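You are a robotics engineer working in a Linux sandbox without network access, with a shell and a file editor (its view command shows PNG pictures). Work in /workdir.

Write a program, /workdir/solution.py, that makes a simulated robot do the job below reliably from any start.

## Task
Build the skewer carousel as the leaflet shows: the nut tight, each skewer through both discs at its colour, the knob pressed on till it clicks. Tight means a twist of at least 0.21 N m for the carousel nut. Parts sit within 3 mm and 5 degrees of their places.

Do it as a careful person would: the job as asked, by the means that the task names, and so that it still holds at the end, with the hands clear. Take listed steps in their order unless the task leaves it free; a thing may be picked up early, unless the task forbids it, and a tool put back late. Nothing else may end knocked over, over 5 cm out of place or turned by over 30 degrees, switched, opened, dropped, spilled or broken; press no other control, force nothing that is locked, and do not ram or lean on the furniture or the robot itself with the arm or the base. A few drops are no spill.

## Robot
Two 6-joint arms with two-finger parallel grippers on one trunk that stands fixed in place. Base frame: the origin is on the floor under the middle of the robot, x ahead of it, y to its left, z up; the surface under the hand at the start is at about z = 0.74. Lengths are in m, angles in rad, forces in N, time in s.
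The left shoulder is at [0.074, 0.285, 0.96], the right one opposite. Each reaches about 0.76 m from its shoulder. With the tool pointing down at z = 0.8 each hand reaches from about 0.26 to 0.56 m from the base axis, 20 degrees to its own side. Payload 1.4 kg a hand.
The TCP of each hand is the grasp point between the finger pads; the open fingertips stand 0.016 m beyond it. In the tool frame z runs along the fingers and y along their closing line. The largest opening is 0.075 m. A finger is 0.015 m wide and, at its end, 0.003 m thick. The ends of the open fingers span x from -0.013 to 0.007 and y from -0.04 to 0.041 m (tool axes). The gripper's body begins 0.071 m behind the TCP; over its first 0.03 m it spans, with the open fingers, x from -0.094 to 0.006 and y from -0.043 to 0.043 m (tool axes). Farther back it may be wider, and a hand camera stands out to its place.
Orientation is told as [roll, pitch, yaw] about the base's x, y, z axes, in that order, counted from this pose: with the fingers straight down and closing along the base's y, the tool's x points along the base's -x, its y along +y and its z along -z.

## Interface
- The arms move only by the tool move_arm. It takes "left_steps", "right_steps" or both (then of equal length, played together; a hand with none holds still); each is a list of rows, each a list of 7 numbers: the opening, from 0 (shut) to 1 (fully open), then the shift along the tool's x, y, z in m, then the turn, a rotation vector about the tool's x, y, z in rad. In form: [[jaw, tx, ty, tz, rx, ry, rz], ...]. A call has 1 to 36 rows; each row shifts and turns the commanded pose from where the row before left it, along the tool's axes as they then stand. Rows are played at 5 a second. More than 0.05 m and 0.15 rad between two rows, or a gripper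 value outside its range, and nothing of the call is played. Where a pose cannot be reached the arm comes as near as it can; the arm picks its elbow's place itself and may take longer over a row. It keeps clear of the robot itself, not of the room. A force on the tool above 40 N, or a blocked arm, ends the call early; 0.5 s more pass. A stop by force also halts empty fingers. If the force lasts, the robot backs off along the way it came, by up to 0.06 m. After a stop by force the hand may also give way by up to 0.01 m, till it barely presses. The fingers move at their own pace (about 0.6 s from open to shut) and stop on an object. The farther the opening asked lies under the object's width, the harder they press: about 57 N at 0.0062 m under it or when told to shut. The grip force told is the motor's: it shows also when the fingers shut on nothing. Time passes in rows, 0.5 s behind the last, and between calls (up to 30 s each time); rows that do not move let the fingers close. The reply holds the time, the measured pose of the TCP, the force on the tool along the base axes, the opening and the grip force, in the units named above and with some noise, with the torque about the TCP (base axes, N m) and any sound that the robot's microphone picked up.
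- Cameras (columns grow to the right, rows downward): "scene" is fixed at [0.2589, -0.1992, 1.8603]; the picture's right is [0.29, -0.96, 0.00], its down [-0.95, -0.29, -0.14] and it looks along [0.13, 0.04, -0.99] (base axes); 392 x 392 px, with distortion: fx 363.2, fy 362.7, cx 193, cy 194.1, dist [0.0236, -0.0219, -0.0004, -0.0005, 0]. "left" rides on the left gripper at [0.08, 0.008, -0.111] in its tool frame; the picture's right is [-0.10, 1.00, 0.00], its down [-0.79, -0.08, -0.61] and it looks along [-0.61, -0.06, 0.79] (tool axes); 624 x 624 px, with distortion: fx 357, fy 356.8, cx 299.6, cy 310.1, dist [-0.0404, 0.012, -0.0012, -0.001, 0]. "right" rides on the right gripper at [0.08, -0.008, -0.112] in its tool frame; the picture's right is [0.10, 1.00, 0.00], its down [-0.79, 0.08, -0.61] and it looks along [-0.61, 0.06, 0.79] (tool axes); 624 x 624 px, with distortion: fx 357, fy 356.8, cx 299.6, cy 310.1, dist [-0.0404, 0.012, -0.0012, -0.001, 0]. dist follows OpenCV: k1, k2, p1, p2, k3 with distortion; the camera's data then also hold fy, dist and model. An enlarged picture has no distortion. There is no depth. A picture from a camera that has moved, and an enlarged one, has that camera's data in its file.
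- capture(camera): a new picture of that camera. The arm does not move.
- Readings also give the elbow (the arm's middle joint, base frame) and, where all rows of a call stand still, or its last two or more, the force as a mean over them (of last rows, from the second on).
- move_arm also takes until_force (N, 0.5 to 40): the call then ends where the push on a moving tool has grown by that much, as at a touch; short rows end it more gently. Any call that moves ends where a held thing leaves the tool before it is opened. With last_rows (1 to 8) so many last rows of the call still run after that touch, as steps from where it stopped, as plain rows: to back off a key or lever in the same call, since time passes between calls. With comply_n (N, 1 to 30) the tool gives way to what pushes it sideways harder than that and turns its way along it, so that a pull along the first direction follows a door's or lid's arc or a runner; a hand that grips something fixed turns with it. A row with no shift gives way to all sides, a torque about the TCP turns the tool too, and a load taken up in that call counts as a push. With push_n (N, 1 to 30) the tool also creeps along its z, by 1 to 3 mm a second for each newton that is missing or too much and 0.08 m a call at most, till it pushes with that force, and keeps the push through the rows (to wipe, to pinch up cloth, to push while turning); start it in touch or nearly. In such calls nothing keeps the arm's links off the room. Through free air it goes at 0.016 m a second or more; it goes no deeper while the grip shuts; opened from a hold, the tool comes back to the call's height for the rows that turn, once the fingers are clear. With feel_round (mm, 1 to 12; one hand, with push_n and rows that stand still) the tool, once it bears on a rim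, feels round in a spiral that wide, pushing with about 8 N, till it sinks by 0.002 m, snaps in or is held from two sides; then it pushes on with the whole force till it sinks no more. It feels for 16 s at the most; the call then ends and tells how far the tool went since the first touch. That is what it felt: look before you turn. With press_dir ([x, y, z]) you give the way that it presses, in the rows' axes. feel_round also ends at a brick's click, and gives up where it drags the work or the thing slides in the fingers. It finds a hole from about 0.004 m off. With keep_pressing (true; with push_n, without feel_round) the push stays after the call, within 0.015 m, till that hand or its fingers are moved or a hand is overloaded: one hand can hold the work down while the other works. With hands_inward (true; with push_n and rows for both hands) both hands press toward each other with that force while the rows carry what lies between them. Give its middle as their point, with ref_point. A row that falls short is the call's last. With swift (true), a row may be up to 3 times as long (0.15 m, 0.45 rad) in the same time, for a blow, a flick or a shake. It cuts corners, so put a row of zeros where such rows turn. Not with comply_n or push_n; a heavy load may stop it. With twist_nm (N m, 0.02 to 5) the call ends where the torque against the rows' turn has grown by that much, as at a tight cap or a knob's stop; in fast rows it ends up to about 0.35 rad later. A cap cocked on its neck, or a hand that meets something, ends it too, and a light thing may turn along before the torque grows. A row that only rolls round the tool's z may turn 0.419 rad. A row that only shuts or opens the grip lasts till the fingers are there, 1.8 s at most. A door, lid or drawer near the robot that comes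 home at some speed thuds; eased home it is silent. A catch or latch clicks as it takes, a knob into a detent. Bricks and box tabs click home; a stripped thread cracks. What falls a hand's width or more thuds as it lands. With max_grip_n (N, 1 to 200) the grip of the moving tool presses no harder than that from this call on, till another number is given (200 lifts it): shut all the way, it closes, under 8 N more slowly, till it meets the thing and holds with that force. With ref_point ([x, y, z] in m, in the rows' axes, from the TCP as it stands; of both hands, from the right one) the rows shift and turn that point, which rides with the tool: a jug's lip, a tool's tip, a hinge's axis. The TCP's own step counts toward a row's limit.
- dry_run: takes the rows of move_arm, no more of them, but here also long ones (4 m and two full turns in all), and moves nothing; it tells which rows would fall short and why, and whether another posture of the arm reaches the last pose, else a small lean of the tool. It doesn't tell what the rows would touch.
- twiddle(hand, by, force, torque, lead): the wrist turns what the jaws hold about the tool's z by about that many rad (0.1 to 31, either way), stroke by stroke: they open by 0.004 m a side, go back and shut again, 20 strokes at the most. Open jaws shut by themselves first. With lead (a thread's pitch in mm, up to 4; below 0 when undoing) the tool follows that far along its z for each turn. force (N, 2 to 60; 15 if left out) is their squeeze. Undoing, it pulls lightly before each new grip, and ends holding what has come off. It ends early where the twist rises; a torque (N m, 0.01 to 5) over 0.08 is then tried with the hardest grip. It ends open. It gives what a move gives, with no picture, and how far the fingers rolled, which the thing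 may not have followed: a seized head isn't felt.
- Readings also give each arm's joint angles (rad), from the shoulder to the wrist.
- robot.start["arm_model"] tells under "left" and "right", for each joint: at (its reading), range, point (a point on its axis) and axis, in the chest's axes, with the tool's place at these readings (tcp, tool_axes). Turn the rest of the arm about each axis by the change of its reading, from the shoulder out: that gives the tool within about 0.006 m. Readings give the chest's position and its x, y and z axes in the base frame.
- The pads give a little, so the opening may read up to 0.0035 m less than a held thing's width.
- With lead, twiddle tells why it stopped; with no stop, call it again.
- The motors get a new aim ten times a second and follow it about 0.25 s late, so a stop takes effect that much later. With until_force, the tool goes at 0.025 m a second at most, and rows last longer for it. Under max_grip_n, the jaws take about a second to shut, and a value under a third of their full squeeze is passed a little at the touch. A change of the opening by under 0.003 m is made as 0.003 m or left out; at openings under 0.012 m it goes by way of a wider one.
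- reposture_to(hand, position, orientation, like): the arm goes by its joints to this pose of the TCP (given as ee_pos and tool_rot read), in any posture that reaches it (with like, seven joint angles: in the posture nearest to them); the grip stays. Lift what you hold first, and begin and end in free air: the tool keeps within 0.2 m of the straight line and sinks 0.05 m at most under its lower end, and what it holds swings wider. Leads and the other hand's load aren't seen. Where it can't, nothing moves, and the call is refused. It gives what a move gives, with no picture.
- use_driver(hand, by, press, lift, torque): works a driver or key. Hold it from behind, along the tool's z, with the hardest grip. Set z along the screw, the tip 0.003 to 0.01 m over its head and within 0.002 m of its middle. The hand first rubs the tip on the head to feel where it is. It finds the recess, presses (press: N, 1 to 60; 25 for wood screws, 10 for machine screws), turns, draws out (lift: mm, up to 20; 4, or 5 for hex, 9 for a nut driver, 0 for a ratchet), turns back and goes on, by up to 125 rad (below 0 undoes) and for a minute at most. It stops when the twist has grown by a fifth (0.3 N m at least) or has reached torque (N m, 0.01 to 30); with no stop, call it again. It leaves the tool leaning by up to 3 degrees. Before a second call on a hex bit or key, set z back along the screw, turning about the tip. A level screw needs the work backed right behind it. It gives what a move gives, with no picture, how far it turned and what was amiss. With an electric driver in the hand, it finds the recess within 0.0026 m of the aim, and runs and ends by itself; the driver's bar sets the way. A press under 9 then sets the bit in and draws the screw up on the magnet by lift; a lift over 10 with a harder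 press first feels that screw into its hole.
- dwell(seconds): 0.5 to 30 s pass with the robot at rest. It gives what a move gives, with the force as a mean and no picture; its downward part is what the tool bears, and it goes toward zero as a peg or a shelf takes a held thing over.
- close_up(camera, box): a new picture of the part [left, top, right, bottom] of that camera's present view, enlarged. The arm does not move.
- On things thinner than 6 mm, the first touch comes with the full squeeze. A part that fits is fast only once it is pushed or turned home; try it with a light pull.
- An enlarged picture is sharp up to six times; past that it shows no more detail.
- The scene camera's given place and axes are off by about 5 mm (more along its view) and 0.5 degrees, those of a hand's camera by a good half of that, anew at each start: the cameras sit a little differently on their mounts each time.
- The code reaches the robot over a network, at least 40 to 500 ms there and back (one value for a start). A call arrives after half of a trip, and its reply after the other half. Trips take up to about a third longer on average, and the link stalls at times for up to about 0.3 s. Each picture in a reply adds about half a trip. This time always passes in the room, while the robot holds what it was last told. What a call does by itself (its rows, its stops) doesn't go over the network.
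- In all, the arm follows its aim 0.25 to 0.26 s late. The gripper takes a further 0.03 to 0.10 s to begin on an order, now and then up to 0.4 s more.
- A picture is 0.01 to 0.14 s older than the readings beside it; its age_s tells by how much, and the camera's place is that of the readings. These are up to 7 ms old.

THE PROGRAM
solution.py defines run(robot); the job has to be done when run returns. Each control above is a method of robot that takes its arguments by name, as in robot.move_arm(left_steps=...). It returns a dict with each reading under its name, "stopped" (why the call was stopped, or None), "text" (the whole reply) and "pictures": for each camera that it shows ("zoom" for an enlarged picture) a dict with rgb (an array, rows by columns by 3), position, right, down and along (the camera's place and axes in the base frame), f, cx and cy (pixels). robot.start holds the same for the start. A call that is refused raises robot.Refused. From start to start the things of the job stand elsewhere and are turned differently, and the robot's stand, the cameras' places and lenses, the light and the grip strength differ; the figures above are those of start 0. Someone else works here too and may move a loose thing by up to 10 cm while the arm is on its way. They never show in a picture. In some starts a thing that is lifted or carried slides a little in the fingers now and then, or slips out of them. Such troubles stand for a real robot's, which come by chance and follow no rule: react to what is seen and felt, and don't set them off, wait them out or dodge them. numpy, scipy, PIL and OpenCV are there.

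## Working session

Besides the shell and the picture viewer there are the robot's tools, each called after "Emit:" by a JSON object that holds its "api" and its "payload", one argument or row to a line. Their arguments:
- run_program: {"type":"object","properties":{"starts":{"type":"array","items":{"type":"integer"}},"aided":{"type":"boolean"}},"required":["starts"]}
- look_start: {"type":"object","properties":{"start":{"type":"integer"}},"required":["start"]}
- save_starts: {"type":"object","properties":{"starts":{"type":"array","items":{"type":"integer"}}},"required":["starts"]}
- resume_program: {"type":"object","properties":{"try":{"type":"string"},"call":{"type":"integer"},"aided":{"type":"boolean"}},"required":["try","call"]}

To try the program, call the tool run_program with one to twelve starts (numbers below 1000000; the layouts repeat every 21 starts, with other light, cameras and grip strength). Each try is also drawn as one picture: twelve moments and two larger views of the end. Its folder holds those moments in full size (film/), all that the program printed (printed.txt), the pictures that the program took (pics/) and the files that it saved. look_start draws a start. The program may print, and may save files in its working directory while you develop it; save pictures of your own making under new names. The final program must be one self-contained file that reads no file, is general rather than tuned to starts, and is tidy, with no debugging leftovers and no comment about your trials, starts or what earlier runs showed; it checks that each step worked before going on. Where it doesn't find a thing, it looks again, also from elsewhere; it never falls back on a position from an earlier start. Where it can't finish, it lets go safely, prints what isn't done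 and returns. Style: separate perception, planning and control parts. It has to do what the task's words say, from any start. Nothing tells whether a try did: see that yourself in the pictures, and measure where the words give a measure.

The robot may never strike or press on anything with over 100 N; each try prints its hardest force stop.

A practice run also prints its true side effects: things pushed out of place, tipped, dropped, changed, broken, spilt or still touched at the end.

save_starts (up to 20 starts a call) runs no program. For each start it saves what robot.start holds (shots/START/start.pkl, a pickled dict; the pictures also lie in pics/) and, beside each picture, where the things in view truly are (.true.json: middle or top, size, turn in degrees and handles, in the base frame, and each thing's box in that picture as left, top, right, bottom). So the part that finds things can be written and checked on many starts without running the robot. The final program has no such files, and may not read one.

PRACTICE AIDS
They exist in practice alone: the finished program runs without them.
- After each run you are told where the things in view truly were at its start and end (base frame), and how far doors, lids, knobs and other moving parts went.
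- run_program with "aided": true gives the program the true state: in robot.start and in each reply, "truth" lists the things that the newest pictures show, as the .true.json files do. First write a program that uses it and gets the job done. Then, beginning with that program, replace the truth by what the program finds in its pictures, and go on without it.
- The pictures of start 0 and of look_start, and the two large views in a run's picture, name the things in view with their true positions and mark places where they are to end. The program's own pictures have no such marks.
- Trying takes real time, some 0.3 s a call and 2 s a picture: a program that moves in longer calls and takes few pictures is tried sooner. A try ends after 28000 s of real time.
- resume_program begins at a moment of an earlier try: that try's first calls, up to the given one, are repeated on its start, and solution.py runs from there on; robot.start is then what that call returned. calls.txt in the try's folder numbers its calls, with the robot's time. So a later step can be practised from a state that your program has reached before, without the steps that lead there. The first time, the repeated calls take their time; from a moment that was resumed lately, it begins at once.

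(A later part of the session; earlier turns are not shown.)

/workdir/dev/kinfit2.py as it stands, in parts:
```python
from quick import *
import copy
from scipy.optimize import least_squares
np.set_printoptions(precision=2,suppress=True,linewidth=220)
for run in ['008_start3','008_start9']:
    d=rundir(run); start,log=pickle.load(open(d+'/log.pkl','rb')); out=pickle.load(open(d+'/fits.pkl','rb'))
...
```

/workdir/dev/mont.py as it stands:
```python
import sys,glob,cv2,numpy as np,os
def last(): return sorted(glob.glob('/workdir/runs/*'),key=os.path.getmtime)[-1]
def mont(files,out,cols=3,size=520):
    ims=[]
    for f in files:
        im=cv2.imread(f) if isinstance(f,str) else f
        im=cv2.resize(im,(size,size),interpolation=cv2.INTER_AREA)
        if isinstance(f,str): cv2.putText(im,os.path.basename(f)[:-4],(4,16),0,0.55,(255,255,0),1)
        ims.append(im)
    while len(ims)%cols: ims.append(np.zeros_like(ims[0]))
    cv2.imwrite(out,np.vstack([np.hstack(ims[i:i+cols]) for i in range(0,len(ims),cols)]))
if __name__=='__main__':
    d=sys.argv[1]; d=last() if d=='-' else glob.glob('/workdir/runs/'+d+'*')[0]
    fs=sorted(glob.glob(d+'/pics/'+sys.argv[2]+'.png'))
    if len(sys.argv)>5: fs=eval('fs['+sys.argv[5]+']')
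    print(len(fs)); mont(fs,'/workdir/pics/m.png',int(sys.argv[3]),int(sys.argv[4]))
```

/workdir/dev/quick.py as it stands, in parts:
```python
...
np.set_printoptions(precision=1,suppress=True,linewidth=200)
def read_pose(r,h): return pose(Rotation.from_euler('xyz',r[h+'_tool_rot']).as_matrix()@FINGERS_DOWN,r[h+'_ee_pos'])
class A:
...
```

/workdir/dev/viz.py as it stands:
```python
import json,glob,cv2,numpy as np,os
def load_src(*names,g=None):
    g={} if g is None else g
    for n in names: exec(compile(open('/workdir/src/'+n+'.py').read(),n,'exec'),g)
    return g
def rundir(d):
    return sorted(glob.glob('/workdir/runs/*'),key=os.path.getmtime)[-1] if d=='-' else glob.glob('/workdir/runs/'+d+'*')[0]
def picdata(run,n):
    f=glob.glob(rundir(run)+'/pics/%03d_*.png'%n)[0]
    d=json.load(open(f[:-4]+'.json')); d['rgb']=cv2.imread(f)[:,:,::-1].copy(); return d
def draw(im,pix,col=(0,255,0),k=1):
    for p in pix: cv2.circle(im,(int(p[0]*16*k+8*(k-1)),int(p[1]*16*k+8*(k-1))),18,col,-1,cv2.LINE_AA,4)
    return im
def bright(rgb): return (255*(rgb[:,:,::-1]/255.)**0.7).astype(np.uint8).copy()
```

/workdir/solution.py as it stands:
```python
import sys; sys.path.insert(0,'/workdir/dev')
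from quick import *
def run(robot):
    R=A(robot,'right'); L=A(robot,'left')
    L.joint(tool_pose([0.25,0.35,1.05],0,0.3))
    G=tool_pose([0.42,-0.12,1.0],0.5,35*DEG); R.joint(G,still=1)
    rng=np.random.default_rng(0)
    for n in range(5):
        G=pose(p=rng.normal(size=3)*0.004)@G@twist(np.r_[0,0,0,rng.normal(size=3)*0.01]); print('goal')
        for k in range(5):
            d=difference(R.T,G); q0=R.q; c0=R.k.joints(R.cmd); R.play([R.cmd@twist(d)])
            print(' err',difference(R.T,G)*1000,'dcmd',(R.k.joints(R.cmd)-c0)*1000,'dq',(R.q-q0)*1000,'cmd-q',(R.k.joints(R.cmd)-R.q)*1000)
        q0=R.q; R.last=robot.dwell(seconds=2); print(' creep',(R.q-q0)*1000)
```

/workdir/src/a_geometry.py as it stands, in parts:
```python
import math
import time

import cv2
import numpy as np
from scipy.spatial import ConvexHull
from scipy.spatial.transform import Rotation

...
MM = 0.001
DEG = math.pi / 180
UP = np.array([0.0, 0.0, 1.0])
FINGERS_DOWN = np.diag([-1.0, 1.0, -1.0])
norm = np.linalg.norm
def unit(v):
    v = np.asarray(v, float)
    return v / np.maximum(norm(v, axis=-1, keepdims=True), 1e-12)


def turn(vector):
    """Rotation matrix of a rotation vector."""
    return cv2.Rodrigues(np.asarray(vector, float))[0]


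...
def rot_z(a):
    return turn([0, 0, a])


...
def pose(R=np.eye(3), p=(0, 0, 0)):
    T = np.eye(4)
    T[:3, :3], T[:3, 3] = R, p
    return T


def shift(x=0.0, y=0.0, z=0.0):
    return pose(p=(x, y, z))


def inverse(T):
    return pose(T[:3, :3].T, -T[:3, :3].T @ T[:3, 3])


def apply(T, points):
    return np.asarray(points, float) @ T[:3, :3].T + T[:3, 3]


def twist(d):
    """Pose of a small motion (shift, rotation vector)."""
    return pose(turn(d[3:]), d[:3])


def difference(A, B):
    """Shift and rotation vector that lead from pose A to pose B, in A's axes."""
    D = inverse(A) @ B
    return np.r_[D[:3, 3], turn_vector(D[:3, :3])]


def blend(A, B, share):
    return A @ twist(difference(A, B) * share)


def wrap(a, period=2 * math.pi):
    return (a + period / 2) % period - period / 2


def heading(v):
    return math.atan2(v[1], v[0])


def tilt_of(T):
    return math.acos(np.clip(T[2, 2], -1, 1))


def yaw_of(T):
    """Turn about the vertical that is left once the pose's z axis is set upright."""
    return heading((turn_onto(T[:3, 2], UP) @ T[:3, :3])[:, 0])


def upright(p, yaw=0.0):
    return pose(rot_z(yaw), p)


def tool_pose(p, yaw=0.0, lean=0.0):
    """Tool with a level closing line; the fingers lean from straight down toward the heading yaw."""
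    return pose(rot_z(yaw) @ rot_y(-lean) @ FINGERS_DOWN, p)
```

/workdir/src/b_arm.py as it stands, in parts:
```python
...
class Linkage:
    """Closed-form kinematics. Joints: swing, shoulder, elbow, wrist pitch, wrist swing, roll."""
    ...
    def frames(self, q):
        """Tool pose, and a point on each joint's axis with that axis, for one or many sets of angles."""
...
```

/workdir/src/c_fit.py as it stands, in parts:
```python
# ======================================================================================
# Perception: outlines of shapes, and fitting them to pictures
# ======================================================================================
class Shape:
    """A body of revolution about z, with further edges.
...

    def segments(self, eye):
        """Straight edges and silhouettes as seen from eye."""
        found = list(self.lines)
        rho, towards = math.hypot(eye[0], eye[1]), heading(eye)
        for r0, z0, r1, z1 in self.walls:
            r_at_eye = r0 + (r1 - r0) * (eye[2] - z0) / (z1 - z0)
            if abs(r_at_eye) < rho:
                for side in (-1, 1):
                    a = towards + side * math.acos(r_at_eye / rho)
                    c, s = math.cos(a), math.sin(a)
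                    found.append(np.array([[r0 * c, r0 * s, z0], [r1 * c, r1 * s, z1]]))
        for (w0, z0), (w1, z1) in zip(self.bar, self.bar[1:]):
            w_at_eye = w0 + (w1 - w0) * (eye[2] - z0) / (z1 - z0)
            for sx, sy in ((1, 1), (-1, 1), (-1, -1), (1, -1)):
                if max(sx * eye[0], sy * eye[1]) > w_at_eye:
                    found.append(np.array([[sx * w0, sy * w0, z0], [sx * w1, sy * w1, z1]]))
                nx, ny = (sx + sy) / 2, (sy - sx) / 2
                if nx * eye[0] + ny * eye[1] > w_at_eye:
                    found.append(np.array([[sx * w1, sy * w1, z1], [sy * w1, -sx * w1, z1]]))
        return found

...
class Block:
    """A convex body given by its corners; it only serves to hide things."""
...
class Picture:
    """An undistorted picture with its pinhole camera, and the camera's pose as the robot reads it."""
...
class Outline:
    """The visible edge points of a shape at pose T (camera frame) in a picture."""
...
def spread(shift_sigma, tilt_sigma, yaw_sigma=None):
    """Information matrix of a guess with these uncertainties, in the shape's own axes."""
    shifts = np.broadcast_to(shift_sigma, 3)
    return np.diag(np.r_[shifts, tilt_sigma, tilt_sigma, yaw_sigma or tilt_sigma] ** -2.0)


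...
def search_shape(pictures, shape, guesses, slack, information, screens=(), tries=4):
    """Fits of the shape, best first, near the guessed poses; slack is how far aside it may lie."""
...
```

```bash
cd /workdir/src; python3 - <<'E'
s=open('a_geometry.py').read()
s=s.replace("import math\nimport time\n","import copy\nimport itertools\nimport math\n")
s=s.replace("from scipy.spatial import ConvexHull\n","from scipy.sparse.csgraph import dijkstra\nfrom scipy.spatial import ConvexHull\n")
s=s.replace('''def wrap(a,''','''def carry(T):
    """Matrix that tells a small motion of a frame in the axes of a pose T that rides on it."""
    A = np.kron(np.eye(2), T[:3, :3].T)
    A[:3, 3:] = T[:3, :3].T @ np.cross(np.eye(3), T[:3, 3]).T
    return A


def gap(A, B):
    """Distance between the origins of two poses."""
    return norm(A[..., :3, 3] - B[..., :3, 3], axis=-1)


def ring(radius, z, count):
    a = np.arange(count) * 2 * math.pi / count
    return np.stack([radius * np.cos(a), radius * np.sin(a), z + 0 * a], 1)


def wrap(a,''')
open('a_geometry.py','w').write(s)

s=open('c_fit.py').read()
s=s.replace('''    def segments(self, eye):''','''    def topped(self, other, height):
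        """This shape with another one set on its axis at that height."""
        both, h = copy.copy(self), height
        both.circles = self.circles + [(x, y, z + h, r) for x, y, z, r in other.circles if x == y == 0]
        both.walls = self.walls + [(r0, z0 + h, r1, z1 + h) for r0, z0, r1, z1 in other.walls]
        both.skin = np.vstack([self.skin, other.skin + [0, h, 0, h]])
        both.bends = self.bends + [[(r, z + h, f) for r, z, f in bend] for bend in other.bends]
        both.height = max(self.height, other.height + h)
        return both

    def segments(self, eye):''')
open('c_fit.py','w').write(s)
E
cat > d_parts.py <<'E'


# ======================================================================================
# The things of the job (millimetres; origin under the middle, square holes along x and y)
# ======================================================================================

TABLE = 0.74
BOARD = TABLE + 8 * MM
HOLE_CIRCLE = 56 * MM
QUARTER = math.pi / 2


class Part:
    """rings: (inner radius, outer radius, bottom, top) of what it is made of. band: radius, bottom and top
    of the wall that the fingers take. seat: its height on the foot."""

    def __init__(self, name, shape, rings, band, seat=0.0):
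        self.name, self.shape, self.seat = name, shape, seat * MM
        self.rings, self.band = np.array(rings) * MM, np.array(band) * MM
        self.square = bool(shape.lines or shape.bar)
        self.middle = np.array([0, 0, shape.height / 2])
        self.points = np.vstack([ring(r, z, 4 + int(400 * r)) for _, r, low, high in self.rings
                                 for z in np.linspace(low, high, 2 + int((high - low) / 0.015))])

    def distance(self, points):
        """Distance of points, given in the part's frame, from its surface."""
        rho, z = np.hypot(points[..., 0], points[..., 1]), points[..., 2]
        return np.min([corner_distance(np.maximum(rho - outer, inner - rho if inner else -1),
                                       np.maximum(z - top, bottom - z))
                       for inner, outer, bottom, top in self.rings], 0)


class Slab:
    """A box, such as a board or the rack."""

    def __init__(self, length, width, height):
        self.half = np.array([length, width, height]) / 2
        self.shape = Block([(x * length, y * width, z * height)
                            for x in (-0.5, 0.5) for y in (-0.5, 0.5) for z in (0, 1)])

    def distance(self, points):
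        beyond = np.abs(points - UP * self.half) - self.half
        return corner_distance(corner_distance(beyond[..., 0], beyond[..., 1]), beyond[..., 2])


def corner_distance(a, b):
    return np.hypot(np.maximum(a, 0), np.maximum(b, 0)) + np.minimum(np.maximum(a, b), 0)


def square(z, half=7.0):
    corners = [(half, half, z), (-half, half, z), (-half, -half, z), (half, -half, z)]
    return [(corners[i], corners[i - 1]) for i in range(4)]


def eight_holes(z, radius):
    return [(x, y, z, radius) for x, y, _ in ring(HOLE_CIRCLE / MM, 0, 8)]


def sleeve(name, radius, height, seat):
    shape = Shape([(0, 0, ''), (radius, 0, 'es'), (radius, height, 'e'), (0, height, '')],
                  square(height) + square(0))
    return Part(name, shape, [(0, radius, 0, height)], (radius, 0, height), seat)


def disc(name, spots, seat):
    shape = Shape([(0, 0, ''), (70, 0, 'e'), (70, 4, 'e'), (16, 4, 'es'), (16, 20, 'e'), (0, 20, '')],
                  square(20), spots)
    return Part(name, shape, [(0, 70, 0, 4), (0, 16, 0, 20)], (16, 4, 20), seat)


def skewer(name):
    shape = Shape([(0, 0, 's'), (1.95, 6, 's'), (1.95, 99.6, ''), (6.6, 99.6, 'e'), (7.5, 100.5, 'cs'),
                   (7.5, 120.2, 'c'), (5.7, 122, 'e'), (0, 122, '')])
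    return Part(name, shape, [(0, 2, 0, 100), (0, 7.5, 100, 122)], (7.5, 100, 122), 28.4)


FOOT = Part('foot', Shape([(0, 0, ''), (94, 0, 'e'), (94, 8, 'e'), (6.4, 8, ''), (6.4, 153.2, ''),
                           (3.8, 160, 's'), (3.8, 188.3, ''), (2.9, 189.8, 'e'), (0, 189.8, '')],
                          bar=[(6.75, 8), (6.75, 153.2), (4.1, 159.9)]),
            [(0, 94, 0, 8), (0, 8.5, 0, 158), (0, 4, 0, 190)], (6.75, 8, 153))
PAN = Part('drip pan', Shape([(0, 0, ''), (71, 0, ''), (83, 14.5, ''), (83, 16, 'e'), (77.8, 16, 'e'),
                              (69, 3, 'e'), (16, 3, 'es'), (16, 20, 'e'), (0, 20, '')], square(20)),
           [(0, 72, 0, 3), (70, 83, 0, 16), (0, 16, 0, 20)], (16, 3, 20), 8)
SHORT_SPACER = sleeve('short spacer', 15, 16, 28)
SILVER_DISC = disc('silver disc', eight_holes(4, 4.25), 44)
LONG_SPACER = sleeve('long spacer', 14, 60, 64)
BLACK_DISC = disc('black disc', eight_holes(4.4, 3.0) + eight_holes(4.4, 11.6), 124)
COLLAR = sleeve('brass collar', 18, 14, 144)
NUT = Part('nut', Shape([(0, 0, ''), (13.6, 0, 'e'), (14.7, 1.2, 'cs'), (14.7, 13.8, 'c'), (13.6, 15, 'e'),
                         (0, 15, '')], spots=[(0, 0, 15, 4.15), (0, 0, 0, 4.15)]),
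           [(0, 15, 0, 15)], (15, 0, 15), 158)
KNOB = Part('knob', Shape([(0, 0, ''), (9, 0, 'es'), (9, 8, 'es'), (14, 10.3, 'cs'), (15, 11.6, 'cs'),
                           (15, 21.2, 'cs'), (13.6, 23.2, 'cs'), (11, 24, 'c'), (0, 24, '')],
                          spots=[(0, 0, 0, 4.1)]),
            [(0, 9, 0, 10), (0, 15, 10, 24)], (15, 9, 23), 173)
RED_SKEWER, GREEN_SKEWER = skewer('red skewer'), skewer('green skewer')
STACK = [PAN, SHORT_SPACER, SILVER_DISC, LONG_SPACER, BLACK_DISC, COLLAR]
STUD_TOP = FOOT.shape.height


# ======================================================================================
# The hand's own shape (millimetres, tool frame)
# ======================================================================================

FULL_OPENING = 0.075
FINGER_SECTIONS = np.array([(16, -7, 2.3), (-11.5, -25.2, 7.1), (-40, -44, 19), (-62, -58, 24)])
FINGER_EDGE = 6.5


def finger_shape(opening):
    """The edges of the fingers that the hand's camera sees."""
    g, x, lines = opening / 2 / MM, FINGER_EDGE, []
    for s in (1, -1):
        outer = [(x, s * (g + t), z) for z, _, t in FINGER_SECTIONS[:3]]
        inner = [(x, s * g, 16)] + [(back, s * g, z) for z, back, _ in FINGER_SECTIONS[:3:2]]
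        lines += [(inner[0], outer[0]), *zip(outer, outer[1:]), *zip(inner, inner[1:])]
    shape = Shape([(0, 0, ''), (0.01, 0, '')], lines)
    shape.radius = 0.02
    return shape


def hand_blocks(opening):
    """The fingers and the gripper's body as things that hide others."""
    g = opening / 2 / MM
    fingers = [[(x, s * y, z + 0.5) for z, back, t in FINGER_SECTIONS for x in (FINGER_EDGE + 0.5, back - 1)
                for y in (g - 0.2, g + t + 0.5)] for s in (1, -1)]
    body = list(itertools.product((-96, 8), (-45, 45), (-58, -101)))
    return [Block(np.array(corners) * MM) for corners in fingers + [body]]


def hand_balls(opening):
    """Centres and radii of balls that fill the hand; those of the fingertips come first."""
    g, balls = opening / 2 / MM, []
    for z in (14.9, 10, 5, 0, -6, -13, -21, -30, -40, -52, -62):
        back, t = (np.interp(-z, -FINGER_SECTIONS[:, 0], FINGER_SECTIONS[:, i]) for i in (1, 2))
        r = min(t / 2, 7)
        for x in np.linspace(FINGER_EDGE - r, back + r, 2 + int((FINGER_EDGE - back) / (4 + 1.2 * r))):
            balls += [(x, s * y, z, r) for s in (1, -1) for y in {g + r, g + t - r}]
    balls += [(x, y, z, 8) for x in np.linspace(-87, -1, 7) for y in np.linspace(-36, 36, 6) for z in (-78, -96)]
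    balls += [(-44, 0, z, 33) for z in (-115, -140)] + [(x, 0, -123, 12) for x in range(0, 80, 14)]
    balls += [(88, y, -121, 18) for y in (-8, 8)]
    balls = np.array(balls) * MM
    return balls[:, :3], balls[:, 3]
E
cat > e_map.py <<'E'


# ======================================================================================
# Perception: the map of things, and the errors of the arms, estimated together
# ======================================================================================

def read_pose(reply, side):
    return pose(Rotation.from_euler('xyz', reply[side + '_tool_rot']).as_matrix() @ FINGERS_DOWN,
                reply[side + '_ee_pos'])


class Calibration:
    """What the readings of one arm miss: offset, sag and play of each joint, and the camera's seat."""

    SIGMAS = np.repeat([1.5 * DEG, 0.04, 0.12 * DEG, 3 * MM, 0.5 * DEG], [6, 6, 6, 3, 3])
    HAND_MIDDLE = (-0.04, 0, -0.1)

    def __init__(self, start, side):
        self.linkage = Linkage(start, side)
        self.mount = inverse(read_pose(start, side)) @ Picture(start['pictures'][side]).camera
        self.errors = np.zeros(24)

    @property
    def lens(self):
        """The camera's pose in the tool frame."""
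        return self.mount @ twist(self.errors[18:])

    def terms(self, q, sense):
        T, points, axes = self.linkage.frames(q)
        lever = (axes * np.cross(apply(T, self.HAND_MIDDLE) - points, -UP)).sum(1)
        return np.hstack([np.eye(6), np.diag(lever), np.diag(sense)])

    def correction(self, q, sense):
        """What to add to the joints' readings; sense tells which way each joint last moved."""
        return self.terms(q, sense) @ self.errors[:18]

    def camera(self, q, sense):
        """The camera's pose, and how each error moves it (in its own axes)."""
        terms = self.terms(q, sense)
        T, points, axes = self.linkage.frames(q + terms @ self.errors[:18])
        C = T @ self.lens
        rates = np.c_[np.cross(axes, C[:3, 3] - points) @ C[:3, :3], axes @ C[:3, :3]].T
        return C, np.c_[rates @ terms, np.eye(6)]


class Thing:
    """A part at a pose. level: the height it is known to stand upright on. riders: parts set on it."""

    def __init__(self, part, T, level=None):
        self.part, self.shape, self.T, self.level = part, part.shape, T, level
        self.sightings, self.riders = [], []
        self.memory = T, spread(0.1, 1.0)

    def bodies(self):
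        return [(self.part, self.T)] + [(part, self.T @ T) for part, T in self.riders]

    def priors(self):
        if self.level is None:
            return [self.memory]
        standing = upright([*self.T[:2, 3], self.level], yaw_of(self.T))
        return [self.memory, (standing, spread([1e3, 1e3, 0.3 * MM], 0.15 * DEG, 1e3))]


class Sighting:
    """A thing's fitted pose in a picture of a hand's camera."""

    def __init__(self, picture, fit, shape):
        self.side, self.q, self.sense, self.T = picture.side, picture.q, picture.sense, fit.T
        ray = np.r_[inverse(fit.T)[:3, 3], 0, 0, 0]
        size = max(shape.radius, shape.height / 2)
        self.covariance = fit.covariance + np.outer(ray, ray) * (0.08 * MM / size) ** 2


class Map:
    """Least squares over the errors of both arms (24 each) and the pose of each thing."""

    COLUMNS = {'left': slice(0, 24), 'right': slice(24, 48)}
    JOINT_NOISE = 0.08 * DEG

    def __init__(self, start):
        self.calibrations = {side: Calibration(start, side) for side in self.COLUMNS}
        self.things = []
        self.known = np.diag(np.tile(Calibration.SIGMAS, 2) ** -2.0)
        self.known_pull = np.zeros(48)

    @property
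    def errors(self):
        return np.concatenate([c.errors for c in self.calibrations.values()])

    def compare(self, thing, sighting):
        """Miss of the sighting, its rates of change, and the share of it that the arm's model can't tell."""
        camera, rates = self.calibrations[sighting.side].camera(sighting.q, sighting.sense)
        expected = inverse(camera) @ thing.T
        rates = carry(expected) @ rates
        J = np.c_[np.zeros((6, 48)), np.eye(6)]
        J[:, self.COLUMNS[sighting.side]] = -rates
        noise = rates[:, :6] @ rates[:, :6].T * self.JOINT_NOISE ** 2
        return difference(sighting.T, expected), J, noise + np.linalg.inv(spread(0.3 * MM, 0.1 * DEG))

    def equations(self, thing):
        """The thing's normal equations for the arms' errors alone, and how its pose follows from them."""
        H, g = np.zeros((54, 54)), np.zeros(54)
        for anchor, information in thing.priors():
            H[48:, 48:] += information
            g[48:] += information @ difference(anchor, thing.T)
        for sighting in thing.sightings:
            miss, J, noise = self.compare(thing, sighting)
            W = np.linalg.inv(noise + sighting.covariance)
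            W /= 1 + miss @ W @ miss / 30
            H += J.T @ W @ J
            g += J.T @ W @ miss
        follow = np.linalg.solve(H[48:, 48:], np.c_[H[48:, :48], g[48:]])
        reduced = np.c_[H[:48, :48], g[:48]] - H[:48, 48:] @ follow
        return reduced[:, :48], reduced[:, 48], follow

    def solve(self, rounds=3):
        things = [t for t in self.things if t.sightings]
        for _ in range(rounds):
            blocks = [self.equations(t) for t in things]
            H = self.known + sum(b[0] for b in blocks)
            step = -np.linalg.solve(H, self.known @ self.errors - self.known_pull + sum(b[1] for b in blocks))
            for side, columns in self.COLUMNS.items():
                self.calibrations[side].errors += step[columns]
            for thing, (_, _, follow) in zip(things, blocks):
                thing.T = thing.T @ twist(-follow @ np.r_[step, 1])

    def learn_seat(self, side, fit):
        """Takes in where the camera saw its own fingers."""
        lens = self.calibrations[side].lens
        J = np.zeros((6, 48))
        J[:, self.COLUMNS[side]][:, 18:] = -carry(inverse(lens))
        W = np.linalg.inv(fit.covariance + np.linalg.inv(spread(0.4 * MM, 1.0 * DEG)))
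        self.known += J.T @ W @ J
        self.known_pull += J.T @ W @ (J @ self.errors - difference(fit.T, inverse(lens)))

    def loosen(self, thing, T=None, shift_sigma=0.1, turn_sigma=1.0):
        """The thing may have moved: its sightings stay only as what they tell about the arms."""
        H, g, _ = self.equations(thing)
        self.known += H
        self.known_pull += H @ self.errors - g
        thing.T = thing.T if T is None else T
        thing.sightings, thing.memory = [], (thing.T, spread(shift_sigma, turn_sigma))

    def remove(self, thing):
        self.loosen(thing)
        self.things.remove(thing)

    def as_seen(self, thing):
        """The thing's pose with the arm's momentary error put on it, for a move from where it was last seen."""
        sighting = thing.sightings[-1]
        miss, _, noise = self.compare(thing, sighting)
        return thing.T @ twist(-noise @ np.linalg.solve(noise + sighting.covariance, miss))
E
python3 - <<'E'
import sys; sys.path.insert(0,'/workdir/dev')
from viz import *
g=load_src('a_geometry','b_arm','c_fit','d_parts','e_map'); globals().update(g)
T=pose(turn([.3,.5,-.2]),[.1,.2,.3]); d=np.array([1,2,3,4,5,6])*1e-5
print(difference(T,twist(d)@T)/1e-5, carry(T)@d/1e-5, len(hand_balls(.03)[0]))
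E
```

```text
[-0.68683046  2.41878489  2.86665129 -0.1243984   7.12359603  5.12239247] [-0.68686174  2.41877998  2.86665735 -0.1243984   7.12359603  5.12239247] 272
```

```bash
cd /workdir/src; cat > f_plan.py <<'E'


# ======================================================================================
# Planning: room for the hand, grasps and routes
# ======================================================================================

PAD = np.array([2.0, 0.0, 11.0]) * MM
HOVER = 60 * MM


def jaw_room(part):
    """The opening with which the fingers pass a part."""
    return 2 * part.band[0] + 14 * MM


def grasps(part, leans, headings=np.arange(0, 360, 12) * DEG):
    """Tool poses, in the part's frame, that have its axis across the pads; and their leans and shortfalls."""
    _, bottom, top = part.band
    found = []
    for lean in leans:
        drop = (16 * MM - PAD[2]) * abs(math.cos(lean)) + (FINGER_EDGE * MM - PAD[0]) * abs(math.sin(lean))
        deepest = max(bottom + 2.2 * MM + drop, top - 12 * MM)
        for rise in (0, 2.5 * MM, 5 * MM):
            if deepest + rise < top - 0.5 * MM:
                found += [(tool_pose((deepest + rise) * UP, yaw, lean) @ pose(p=-PAD), lean, rise)
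                          for yaw in headings]
    return [np.array(column) for column in zip(*found)]


def raised(poses, lifts):
    """Each pose at each of these heights above itself, along a new axis."""
    return np.array([shift(z=lift) for lift in lifts]) @ np.asarray(poses)[..., None, :, :]


class Planner:
    """Plans for one arm among the things of the map."""

    LEAST_MARGIN = 0.05
    TRAVEL_ROOM = 12 * MM

    def __init__(self, world, side):
        self.world, self.linkage = world, world.calibrations[side].linkage

    def room(self, q, opening, load=None):
        """For each set of joint angles, the room that hand, forearm and load have beyond what they need."""
        centres, radii = hand_balls(opening)
        need = radii + np.interp(-centres[:, 2], [-0.01, 0.02, 0.07], [1 * MM, 3 * MM, 6 * MM])
        if load is not None:
            centres, need = np.vstack([centres, load]), np.r_[need, np.zeros(len(load))]
        T, joints, _ = self.linkage.frames(q)
        arm = np.array([[0, 0, 1], [0, 1, 0], [0.2, 0.8, 0], [0.4, 0.6, 0], [0.7, 0.3, 0]]) @ joints[:, 2:5]
        X = np.concatenate([centres @ T[:, :3, :3].transpose(0, 2, 1) + T[:, None, :3, 3], arm], 1)
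        need = np.r_[need, np.full(5, 0.05)]
        room = (X[..., 2] - TABLE - need).min(1)
        for thing in self.world.things:
            for body, P in thing.bodies():
                near = (gap(T, P) < 0.42) & (room > 0)
                if near.any():
                    room[near] = np.minimum(room[near], (body.distance(apply(inverse(P), X[near])) - need).min(1))
        return room

    def strain(self, poses):
        """Cost of how near a run of poses (last axis) takes the joints to their ends; infinite beyond them."""
        q = self.linkage.joints(poses)
        margin = self.linkage.margin(q).min(-1)
        cost = np.maximum(0, 1 - margin / 0.35) ** 2 * 2 + 0.25 * (q[..., 0, 4:] ** 2).sum(-1)
        return np.where(margin > self.LEAST_MARGIN, cost, np.inf)

    def crowding(self, poses, opening):
        """Cost of how near a run of poses takes the hand to things; infinite where it would touch."""
        q = self.linkage.joints(poses)
        room = self.room(q.reshape(-1, 6), opening).reshape(q.shape[:-1])
        return np.where(room.min(-1) > 0, np.maximum(0, 1 - room / (5 * MM)).mean(-1), np.inf)

    def best(self, cost, *runs):
        """Index of the cheapest choice, and its cost. Each run is (poses for each choice, opening)."""
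        cost = cost + sum(self.strain(poses) for poses, _ in runs)
        order = np.argsort(cost, axis=None)[:np.isfinite(cost).sum()]
        choice, least = None, np.inf
        for first in range(0, len(order), 40):
            batch = np.unravel_index(order[first:first + 40], cost.shape)
            total = cost[batch]
            if total[0] > least - 0.5:
                break
            for poses, opening in runs:
                poses, live = np.broadcast_to(poses, cost.shape + poses.shape[-3:]), np.isfinite(total)
                if live.any():
                    total[live] += self.crowding(poses[batch][live], opening)
            if total.min() < least:
                choice, least = tuple(axis[total.argmin()] for axis in batch), total.min()
        return choice, least

    def leg(self, a, b, step=0.012):
        """Joint angles from a to b, so dense that no point of the hand moves by much more than step."""
        reach = np.array([0.55, 0.55, 0.4, 0.25, 0.2, 0.12])
        return np.linspace(a, b, 2 + int(norm((b - a) * reach) / step))

    def waypoints(self, start, goal):
        """Poses above and behind both ends of a route, and near the arm's base."""
        found, base = [], self.linkage.base * [1, 1, 0]
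        for T in self.linkage.tool(np.array([start, goal])):
            out = unit((T[:3, 3] - base) * [1, 1, 0])
            found += [pose(p=up * UP - back * out) @ T for up, back in ((0.04, 0), (0.1, 0), (0.03, 0.07), (0.1, 0.1))]
            found.append(T @ shift(z=-0.06))
            lean = np.clip(tilt_of(T @ pose(FINGERS_DOWN)), 20 * DEG, 50 * DEG)
            found += [tool_pose(base + far * out + high * UP, heading(out), lean)
                      for far, high in ((0.27, 0.93), (0.3, 1.02), (0.42, 1.0), (0.33, 1.1))]
        q = self.linkage.joints(np.array(found))
        return q[self.linkage.margin(q) > self.LEAST_MARGIN]

    def route(self, start, goal, opening, load=None):
        """Joint angles to pass on the shortest free way from start to goal, or None."""
        nodes = np.vstack([start, goal, self.waypoints(start, goal)])
        room = np.minimum(self.room(nodes, opening, load) - 1 * MM, self.TRAVEL_ROOM)
        lengths = 0.3 * norm(nodes[:, None] - nodes, axis=2) + 0.05
        cramped = np.r_[False, False, room[2:] < min(self.TRAVEL_ROOM, room[:2].max())]
        lengths[cramped], lengths[:, cramped] = 0, 0
        free = set()
        while True:
            before = dijkstra(lengths, indices=1, return_predecessors=True)[1]
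            if before[0] < 0:
                return None
            way = [0]
            while way[-1] != 1:
                way.append(before[way[-1]])
            for a, b in zip(way, way[1:]):
                if (a, b) not in free:
                    leg = self.leg(nodes[a], nodes[b])
                    rise = np.arange(len(leg)) * 1.5 * MM
                    need = np.minimum(self.TRAVEL_ROOM, np.minimum(room[a] + rise, room[b] + rise[::-1]))
                    if (self.room(leg, opening, load) < need).any():
                        lengths[a, b] = lengths[b, a] = 0
                        break
                    free.add((a, b))
            else:
                return nodes[way]
E
cat > g_hand.py <<'E'


# ======================================================================================
# Control: one hand
# ======================================================================================

class Trouble(Exception):
    """A step did not go as planned."""


class Hand:
    """Moves one arm to true poses, allowing for what its readings miss."""

    PLAY = 0.0025

    def __init__(self, robot, side, world):
        self.robot, self.side = robot, side
        self.calibration, self.planner = world.calibrations[side], Planner(world, side)
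        self.linkage = self.calibration.linkage
        self.reply, self.sense = robot.start, np.zeros(6)
        self.command = self.read_joints
        self.opening = min(self.reading('finger_gap'), FULL_OPENING)
        self.load = self.hold = None

    def reading(self, name):
        return self.reply[self.side + '_' + name]

    @property
    def read_joints(self):
        return self.linkage.joints(read_pose(self.reply, self.side))

    @property
    def joints(self):
        q = self.read_joints
        return q + self.calibration.correction(q, self.sense)

    @property
    def pose(self):
        return self.linkage.tool(self.joints)

    @property
    def camera(self):
        return self.pose @ self.calibration.lens

    def send(self, commands, **options):
        """Plays commanded joint angles as rows; tells why the robot stopped, if it did."""
        jaw = float(np.clip(self.opening / FULL_OPENING, 0, 1))
        dense, last = [], self.command
        for q in commands:
            d = difference(*self.linkage.tool(np.array([last, q])))
            dense += list(np.linspace(last, q, 2 + int(max(norm(d[:3]) / 0.045, norm(d[3:]) / 0.14)))[1:])
            last = q
        for first in range(0, len(dense), 36):
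            path = np.array([self.command] + dense[first:first + 36])
            poses, before = self.linkage.tool(path), self.read_joints
            rows = [[jaw, *difference(a, b).tolist()] for a, b in zip(poses, poses[1:])]
            self.reply = self.robot.move_arm(**{self.side + '_steps': rows}, **options)
            passed = [] if self.reply['stopped'] else list(path[1:-1] + before - path[0])
            for step in np.diff([before] + passed + [self.read_joints], axis=0):
                self.sense = np.clip(self.sense + step / self.PLAY, -1, 1)
            self.command = self.read_joints if self.reply['stopped'] else path[-1]
            if self.reply['stopped']:
                return self.reply['stopped']
        return None

    def follow(self, path, keep=True, **options):
        """Moves along true joint angles. With keep, the present lead of the command over the arm stays."""
        lead, sense, last, commands = self.command - self.read_joints, self.sense, self.joints, []
        for k, q in enumerate(path):
            sense, last = np.clip(sense + (q - last) / self.PLAY, -1, 1), q
            share = 1 if keep else 1 - (k + 1) / len(path)
            commands.append(q - self.calibration.correction(q, sense) + share * lead)
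        return self.send(commands, **options)

    def slide(self, goal, step=0.012, **options):
        """Moves the tool along a straight line; tells why the robot stopped, if it did."""
        start = self.pose
        d = difference(start, goal)
        count = 1 + int(max(norm(d[:3]) / step, norm(d[3:]) / 0.08))
        path = self.linkage.joints(np.array([blend(start, goal, (k + 1) / count) for k in range(count)]))
        if self.linkage.margin(path).min() < -0.03:
            raise Trouble('out of reach')
        return self.follow(path, **options)

    def glide(self, goal, **options):
        """A slide through free air."""
        stopped = self.slide(goal, **options)
        if stopped:
            raise Trouble(stopped)

    def travel(self, goal):
        """Goes to a pose by a free route."""
        q = self.linkage.joints(goal)
        load = None if self.load is None else apply(self.hold, self.load.points)
        opening = max(self.opening, self.reading('finger_gap'))
        way = self.planner.route(self.joints, q, opening, load) if self.linkage.margin(q) > 0 else None
        if way is None:
            raise Trouble('no free route')
        path = []
        for a, b in zip(way, way[1:]):
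            share = np.linspace(0, 1, 1 + len(self.planner.leg(a, b, 0.035 if load is None else 0.025)))[1:, None]
            path += list(a + (b - a) * (share + share ** 2 * (3 - 2 * share)) / 2)
        stopped = self.follow(path, keep=False)
        if stopped or gap(self.pose, goal) > 0.02:
            raise Trouble(stopped or 'the arm fell short')

    def settle(self, goal, point=PAD, within=0.8 * MM, tries=4):
        """Corrects the pose until a point of the tool frame is where the goal has it."""
        for k in range(tries):
            now = self.pose
            if norm(apply(now, point) - apply(goal, point)) < within and norm(difference(now, goal)[3:]) < 0.01:
                return
            self.glide(blend(now, goal, 0.7 if k else 1.0))

    def set_jaws(self, opening, **options):
        self.opening = opening
        self.send([self.command] * 2, **options)

    def relax(self):
        """Lets the command go to where the arm is, so that nothing is pushed."""
        self.send([self.read_joints])
E
cat > h_eyes.py <<'E'


# ======================================================================================
# Perception: looking at things with the hands' cameras
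# ======================================================================================

class Eyes:
    """Takes pictures and keeps the map up to date from them."""

    def __init__(self, robot, world):
        self.robot, self.world = robot, world

    def picture(self, hand, points=None):
        """An enlarged picture of these points (base frame), or of the camera's whole view."""
        data = self.robot.start['pictures'][hand.side]
        size = np.array(data['rgb'].shape[1::-1])
        low, high = np.zeros(2), size
        if points is not None:
            X = apply(inverse(hand.camera), points)
            pixels = X[:, :2] / np.maximum(X[:, 2:], 0.02) * data['f'] + [data['cx'], data['cy']]
            low, high = np.clip([pixels.min(0), pixels.max(0)], 0, size)
            width = np.clip((high - low).max() + 16, size[0] / 6, size.min())
            low = np.clip((low + high - width) / 2, 0, size - width)
            high = low + width
        hand.reply = self.robot.close_up(camera=hand.side, box=[int(v) for v in (*low, *high)])
        picture = Picture(hand.reply['pictures']['zoom'])
        picture.side, picture.sense = hand.side, hand.sense
        picture.q = hand.linkage.joints(picture.camera @ inverse(hand.calibration.mount))
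        picture.opening = hand.reading('finger_gap')
        return picture

    def camera(self, picture):
        return self.world.calibrations[picture.side].camera(picture.q, picture.sense)[0]

    def screens(self, hand, picture, target, skip=None):
        """What may stand between the camera and a target, given as a ball (centre, radius)."""
        tool, back = inverse(hand.calibration.lens), inverse(self.camera(picture))
        found = [(block, tool) for block in hand_blocks(picture.opening)]
        if hand.load is not None and skip is not hand:
            found.append((hand.load.shape, tool @ hand.hold))
        sight = apply(back, target[0])
        for thing in self.world.things:
            for body, T in thing.bodies() if thing is not skip else ():
                if isinstance(body, Part):
                    middle = apply(back @ T, body.middle)
                    nearest = sight * np.clip(middle @ sight / (sight @ sight), 0, 1)
                    if norm(middle - nearest) < target[1] + math.hypot(body.shape.radius, body.middle[2]):
                        found.append((body.shape, back @ T))
        return found

    def check_fingers(self, hand):
        """Finds where the camera sits from the hand's own fingers."""
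        opening = hand.reading('finger_gap')
        shape = finger_shape(opening)
        picture = self.picture(hand, apply(hand.pose, np.vstack(shape.lines)))
        fit = search_shape([picture], shape, [inverse(hand.calibration.lens)], 8 * MM, spread(4 * MM, 0.4 * DEG))[0]
        if fit.score > 0.45:
            self.world.learn_seat(hand.side, fit)
            self.world.solve()
        return fit

    def spot(self, hand, thing, picture, slack, turn_sigma=3 * DEG, yaws=(0,)):
        """The best fit of a thing near where the map has it."""
        ball = apply(thing.T, thing.part.middle), thing.shape.radius + thing.shape.height / 2
        expected = inverse(self.camera(picture)) @ thing.T
        guesses = [expected @ pose(rot_z(yaw)) for yaw in yaws]
        return search_shape([picture], thing.shape, guesses, slack, spread(10 * MM, turn_sigma, 8 * DEG),
                            self.screens(hand, picture, ball, thing), tries=2 + len(yaws) // 2)[0]

    def note(self, thing, picture, fit):
        thing.sightings.append(Sighting(picture, fit, thing.shape))
        self.world.solve()

    def look(self, hand, thing, slack=6 * MM, least=0.4, **options):
        """Looks at a thing; tells whether it was seen there."""
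        points = apply(thing.T, thing.part.points)
        picture = self.picture(hand, np.vstack([points + slack * v for v in ring(1, 0, 4)]))
        fit = self.spot(hand, thing, picture, slack, **options)
        debug(self, hand, picture, thing.shape, fit, 'look ' + thing.part.name)
        if fit.score < least:
            return False
        self.note(thing, picture, fit)
        return True

    def look_at_load(self, hand, shift_sigma=2 * MM, turn_sigma=3 * DEG):
        """Finds how the held part sits in the fingers; tells whether it was seen."""
        part, lens = hand.load, hand.calibration.lens
        picture = self.picture(hand, apply(hand.pose @ hand.hold, part.points))
        ball = apply(hand.pose @ hand.hold, part.middle), 0
        fit = search_shape([picture], part.shape, [inverse(lens) @ hand.hold], 3 * shift_sigma,
                           spread(shift_sigma, turn_sigma), self.screens(hand, picture, ball, hand), tries=2)[0]
        debug(self, hand, picture, part.shape, fit, 'load ' + part.name)
        if fit.score < 0.4:
            return False
        hand.hold = lens @ fit.T
        return True
E
cat > ../dev/dbg.py <<'E'
import sys,pickle,os,time; sys.path.insert(0,'/workdir/dev')
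from viz import *
np.set_printoptions(precision=1,suppress=True,linewidth=200)
_n=[0]
def truths(r,name): return [t for t in r.get('truth',[]) if name.split()[-1] in t['name'] and name.split()[0] in t['name']]
def true_pose(t,part):
    return upright(np.array(t['centre'])-part.middle,t['yaw']*DEG)
def debug(eyes,hand,picture,shape,fit,label):
    _n[0]+=1; W=eyes.camera(picture)@fit.T; mid=apply(W,[0,0,shape.height/2]); s=''
    T=truths(hand.reply,label.split(' ',1)[1])
    if T:
        t=min(T,key=lambda t:norm(mid-t['centre'])); s='err %s yaw %.1f true tilt %d'%((mid-t['centre'])*1000,wrap(yaw_of(W)/DEG-t['yaw'],90),t['tilt'])
    sd=np.sqrt(np.diag(fit.covariance))*np.repeat([1000,1/DEG],3) if fit.covariance is not None else ''
    print('  [%d t=%.0f %s] %s score %.2f tilt %.1f %s sd %s'%(_n[0],hand.reply['clock'],hand.side[0],label,fit.score,tilt_of(W)/DEG,s,sd))
    im=bright(picture.rgb); scr=[(b,inverse(hand.calibration.lens)) for b in hand_blocks(picture.opening)]
    draw(im,Outline(picture,shape,fit.T,scr,pitch=9).pixels); cv2.putText(im,'%d %s %.2f'%(_n[0],label,fit.score),(5,615),0,.9,(0,255,255),2)
    os.makedirs('dbg',exist_ok=True); cv2.imwrite('dbg/%03d.jpg'%_n[0],im)
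E
cat > ../dev/dm.py <<'E'
import sys,glob; sys.path.insert(0,'/workdir/dev')
from mont import mont; from viz import rundir
fs=sorted(glob.glob(rundir(sys.argv[1])+'/**/*.jpg',recursive=True)); import cv2
sel=eval('np.r_['+sys.argv[2]+']',{'np':__import__('numpy')})
ims=[cv2.imread(fs[i-1]) for i in sel if i<=len(fs)]
mont(ims,'/workdir/pics/m.png',int(sys.argv[3]) if len(sys.argv)>3 else 4,int(sys.argv[4]) if len(sys.argv)>4 else 400)
E
cat > ../dev/build.py <<'E'
import sys,glob,os
fs=sorted(glob.glob('/workdir/src/[a-z]_*.py'))
s=''.join(open(f).read() for f in fs)
s+='\n\n'+open('/workdir/dev/dbg.py').read()
for e in sys.argv[1:]: s+='\n\n'+open('/workdir/dev/'+e+'.py').read()
open('/workdir/solution.py','w').write(s); compile(s,'s','exec')
E
cat > ../dev/x1.py <<'E'
def view_pose(hand,target,dist,yaw_off,lean,off=20*DEG):
    out=heading(np.array(target)-hand.linkage.base)
    T=tool_pose([0,0,0],out+yaw_off,lean); C=T@hand.calibration.lens
    return pose(p=np.array(target)-apply(C,np.array([0,-math.sin(off),math.cos(off)])*dist))@T
def boot(robot):
    world=Map(robot.start); eyes=Eyes(robot,world); H={s:Hand(robot,s,world) for s in ('left','right')}
    TH={}
    for part in [FOOT]+STACK+[NUT]:
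        t=truths(robot.start,part.name)[0]; TH[part]=Thing(part,true_pose(t,part),None); world.things.append(TH[part])
        if part is FOOT: TH[part].level=TABLE
    for t in truths(robot.start,'red skewer')+truths(robot.start,'green skewer'):
        p=RED_SKEWER if 'red' in t['name'] else GREEN_SKEWER; world.things.append(Thing(p,true_pose(t,p)))
    for h in H.values(): h.travel(park(h))
    for h in H.values():
        print('fingers',eyes.check_fingers(h).score,h.calibration.errors[18:21]*1000)
        big=[PAN] if h.side=='right' else [SILVER_DISC,BLACK_DISC]; k=0
        for part,views in [(FOOT,[(0.3,0,20),(0.27,35,35),(0.27,-35,30)])]+[(p,[(0.24,0,5),(0.22,40,25),(0.22,-40,25)]) for p in big]:
            for dist,yo,lean in views:
                try: h.travel(view_pose(h,apply(TH[part].T,part.middle*.7),dist,yo*DEG,lean*DEG))
                except Trouble as e: print('skip',e); continue
                eyes.look(h,TH[part],slack=0.03 if k<3 else 0.012,turn_sigma=5*DEG); k+=1
        h.travel(park(h)); print(h.side,h.calibration.errors[:6]/DEG,h.calibration.errors[6:12]*100,h.calibration.errors[12:18]/DEG*10,h.calibration.errors[18:]*1000)
    for p,t in TH.items():
        if t.sightings: print(p.name,difference(true_pose(truths(robot.start,p.name)[0],p),t.T)*np.repeat([1000,1/DEG],3))
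    return world,eyes,H,TH
def park(h):
    s=np.sign(h.linkage.base[1]); return tool_pose([0.28,s*0.38,1.03],s*0.35,15*DEG)
def run(robot):
    world,eyes,H,TH=boot(robot)
    pickle.dump((world,{s:(h.sense,h.command) for s,h in H.items()}) and 0,open('x.pkl','wb'))
E
cd ..; python3 dev/build.py x1
```

```text
(no output)
```

Emit:
{"api": "run_program", "payload": {
  "starts": [3],
  "aided": true
}}

```text
start 3: the program crashed; ended at 8 s after 3 calls; force stops 0; side effects: none; picture: runs/014_start3/film.png
truly, at the start (base frame, m): carousel foot middle [0.435, 0.004, 0.835], turned -85.0 degrees; drip pan middle [0.436, -0.227, 0.758], turned 117.0 degrees; short spacer middle [0.473, 0.334, 0.756], turned 177.0 degrees; silver skewer disc middle [0.543, 0.226, 0.758], turned -87.0 degrees; long spacer middle [0.597, 0.381, 0.778], turned 112.0 degrees; black skewer disc middle [0.352, 0.225, 0.758], turned -177.0 degrees; brass collar middle [0.372, 0.398, 0.755], turned -39.0 degrees; red skewer middle [0.344, -0.364, 0.809], turned -93.0 degrees; green skewer middle [0.416, -0.367, 0.809], turned -93.0 degrees; red skewer middle [0.38, -0.365, 0.809], turned -93.0 degrees; green skewer middle [0.524, -0.373, 0.809], turned -93.0 degrees; red skewer middle [0.452, -0.369, 0.809], turned -93.0 degrees; green skewer middle [0.56, -0.375, 0.809], turned -93.0 degrees; red skewer middle [0.488, -0.371, 0.809], turned -93.0 degrees; green skewer middle [0.596, -0.377, 0.809], turned -93.0 degrees; carousel nut middle [0.622, -0.215, 0.755], turned -1.0 degrees
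truly, at the end (base frame, m): carousel foot middle [0.435, 0.004, 0.835], turned -85.0 degrees; drip pan middle [0.436, -0.227, 0.758], turned 117.0 degrees; short spacer middle [0.473, 0.334, 0.756], turned 177.0 degrees; silver skewer disc middle [0.543, 0.226, 0.758], turned -87.0 degrees; long spacer middle [0.597, 0.381, 0.778], turned 112.0 degrees; black skewer disc middle [0.352, 0.225, 0.758], turned -177.0 degrees; brass collar middle [0.372, 0.398, 0.755], turned -39.0 degrees; red skewer middle [0.344, -0.364, 0.809], turned -93.0 degrees; green skewer middle [0.416, -0.367, 0.809], turned -93.0 degrees; red skewer middle [0.38, -0.365, 0.809], turned -93.0 degrees; green skewer middle [0.524, -0.373, 0.809], turned -93.0 degrees; red skewer middle [0.452, -0.369, 0.809], turned -93.0 degrees; green skewer middle [0.56, -0.375, 0.809], turned -93.0 degrees; red skewer middle [0.488, -0.371, 0.809], turned -93.0 degrees; green skewer middle [0.596, -0.377, 0.809], turned -93.0 degrees; carousel nut middle [0.622, -0.215, 0.755], turned -1.0 degrees
Traceback (most recent call last):
  File "solution.py", line 1194, in run
    world,eyes,H,TH=boot(robot)
                    ~~~~^^^^^^^
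  File "solution.py", line 1180, in boot
    print('fingers',eyes.check_fingers(h).score,h.calibration.errors[18:21]*1000)
                    ~~~~~~~~~~~~~~~~~~^^^
  File "solution.py", line 1103, in check_fingers
    picture = self.picture(hand, apply(hand.pose, np.vstack(shape.lines)))
  File "solution.py", line 1077, in picture
    picture.opening = hand.reading('finger_gap')
                      ~~~~~~~~~~~~^^^^^^^^^^^^^^
  File "solution.py", line 953, in reading
    return self.reply[self.side + '_' + name]
           ~~~~~~~~~~^^^^^^^^^^^^^^^^^^^^^^^^
KeyError: 'left_finger_gap'
```

```bash
cd /workdir; python3 - <<'E'
s=open('src/h_eyes.py').read()
s=s.replace("""        hand.reply = self.robot.close_up(camera=hand.side, box=[int(v) for v in (*low, *high)])
        picture = Picture(hand.reply['pictures']['zoom'])
""","""        reply = self.robot.close_up(camera=hand.side, box=[int(v) for v in (*low, *high)])
        picture = Picture(reply['pictures']['zoom'])
        picture.reply = reply  # DEBUG
""")
open('src/h_eyes.py','w').write(s)
s=open('dev/dbg.py').read()
s=s.replace("T=truths(hand.reply,","T=truths(picture.reply,")
open('dev/dbg.py','w').write(s)
E
python3 dev/build.py x1
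```

```text
(no output)
```

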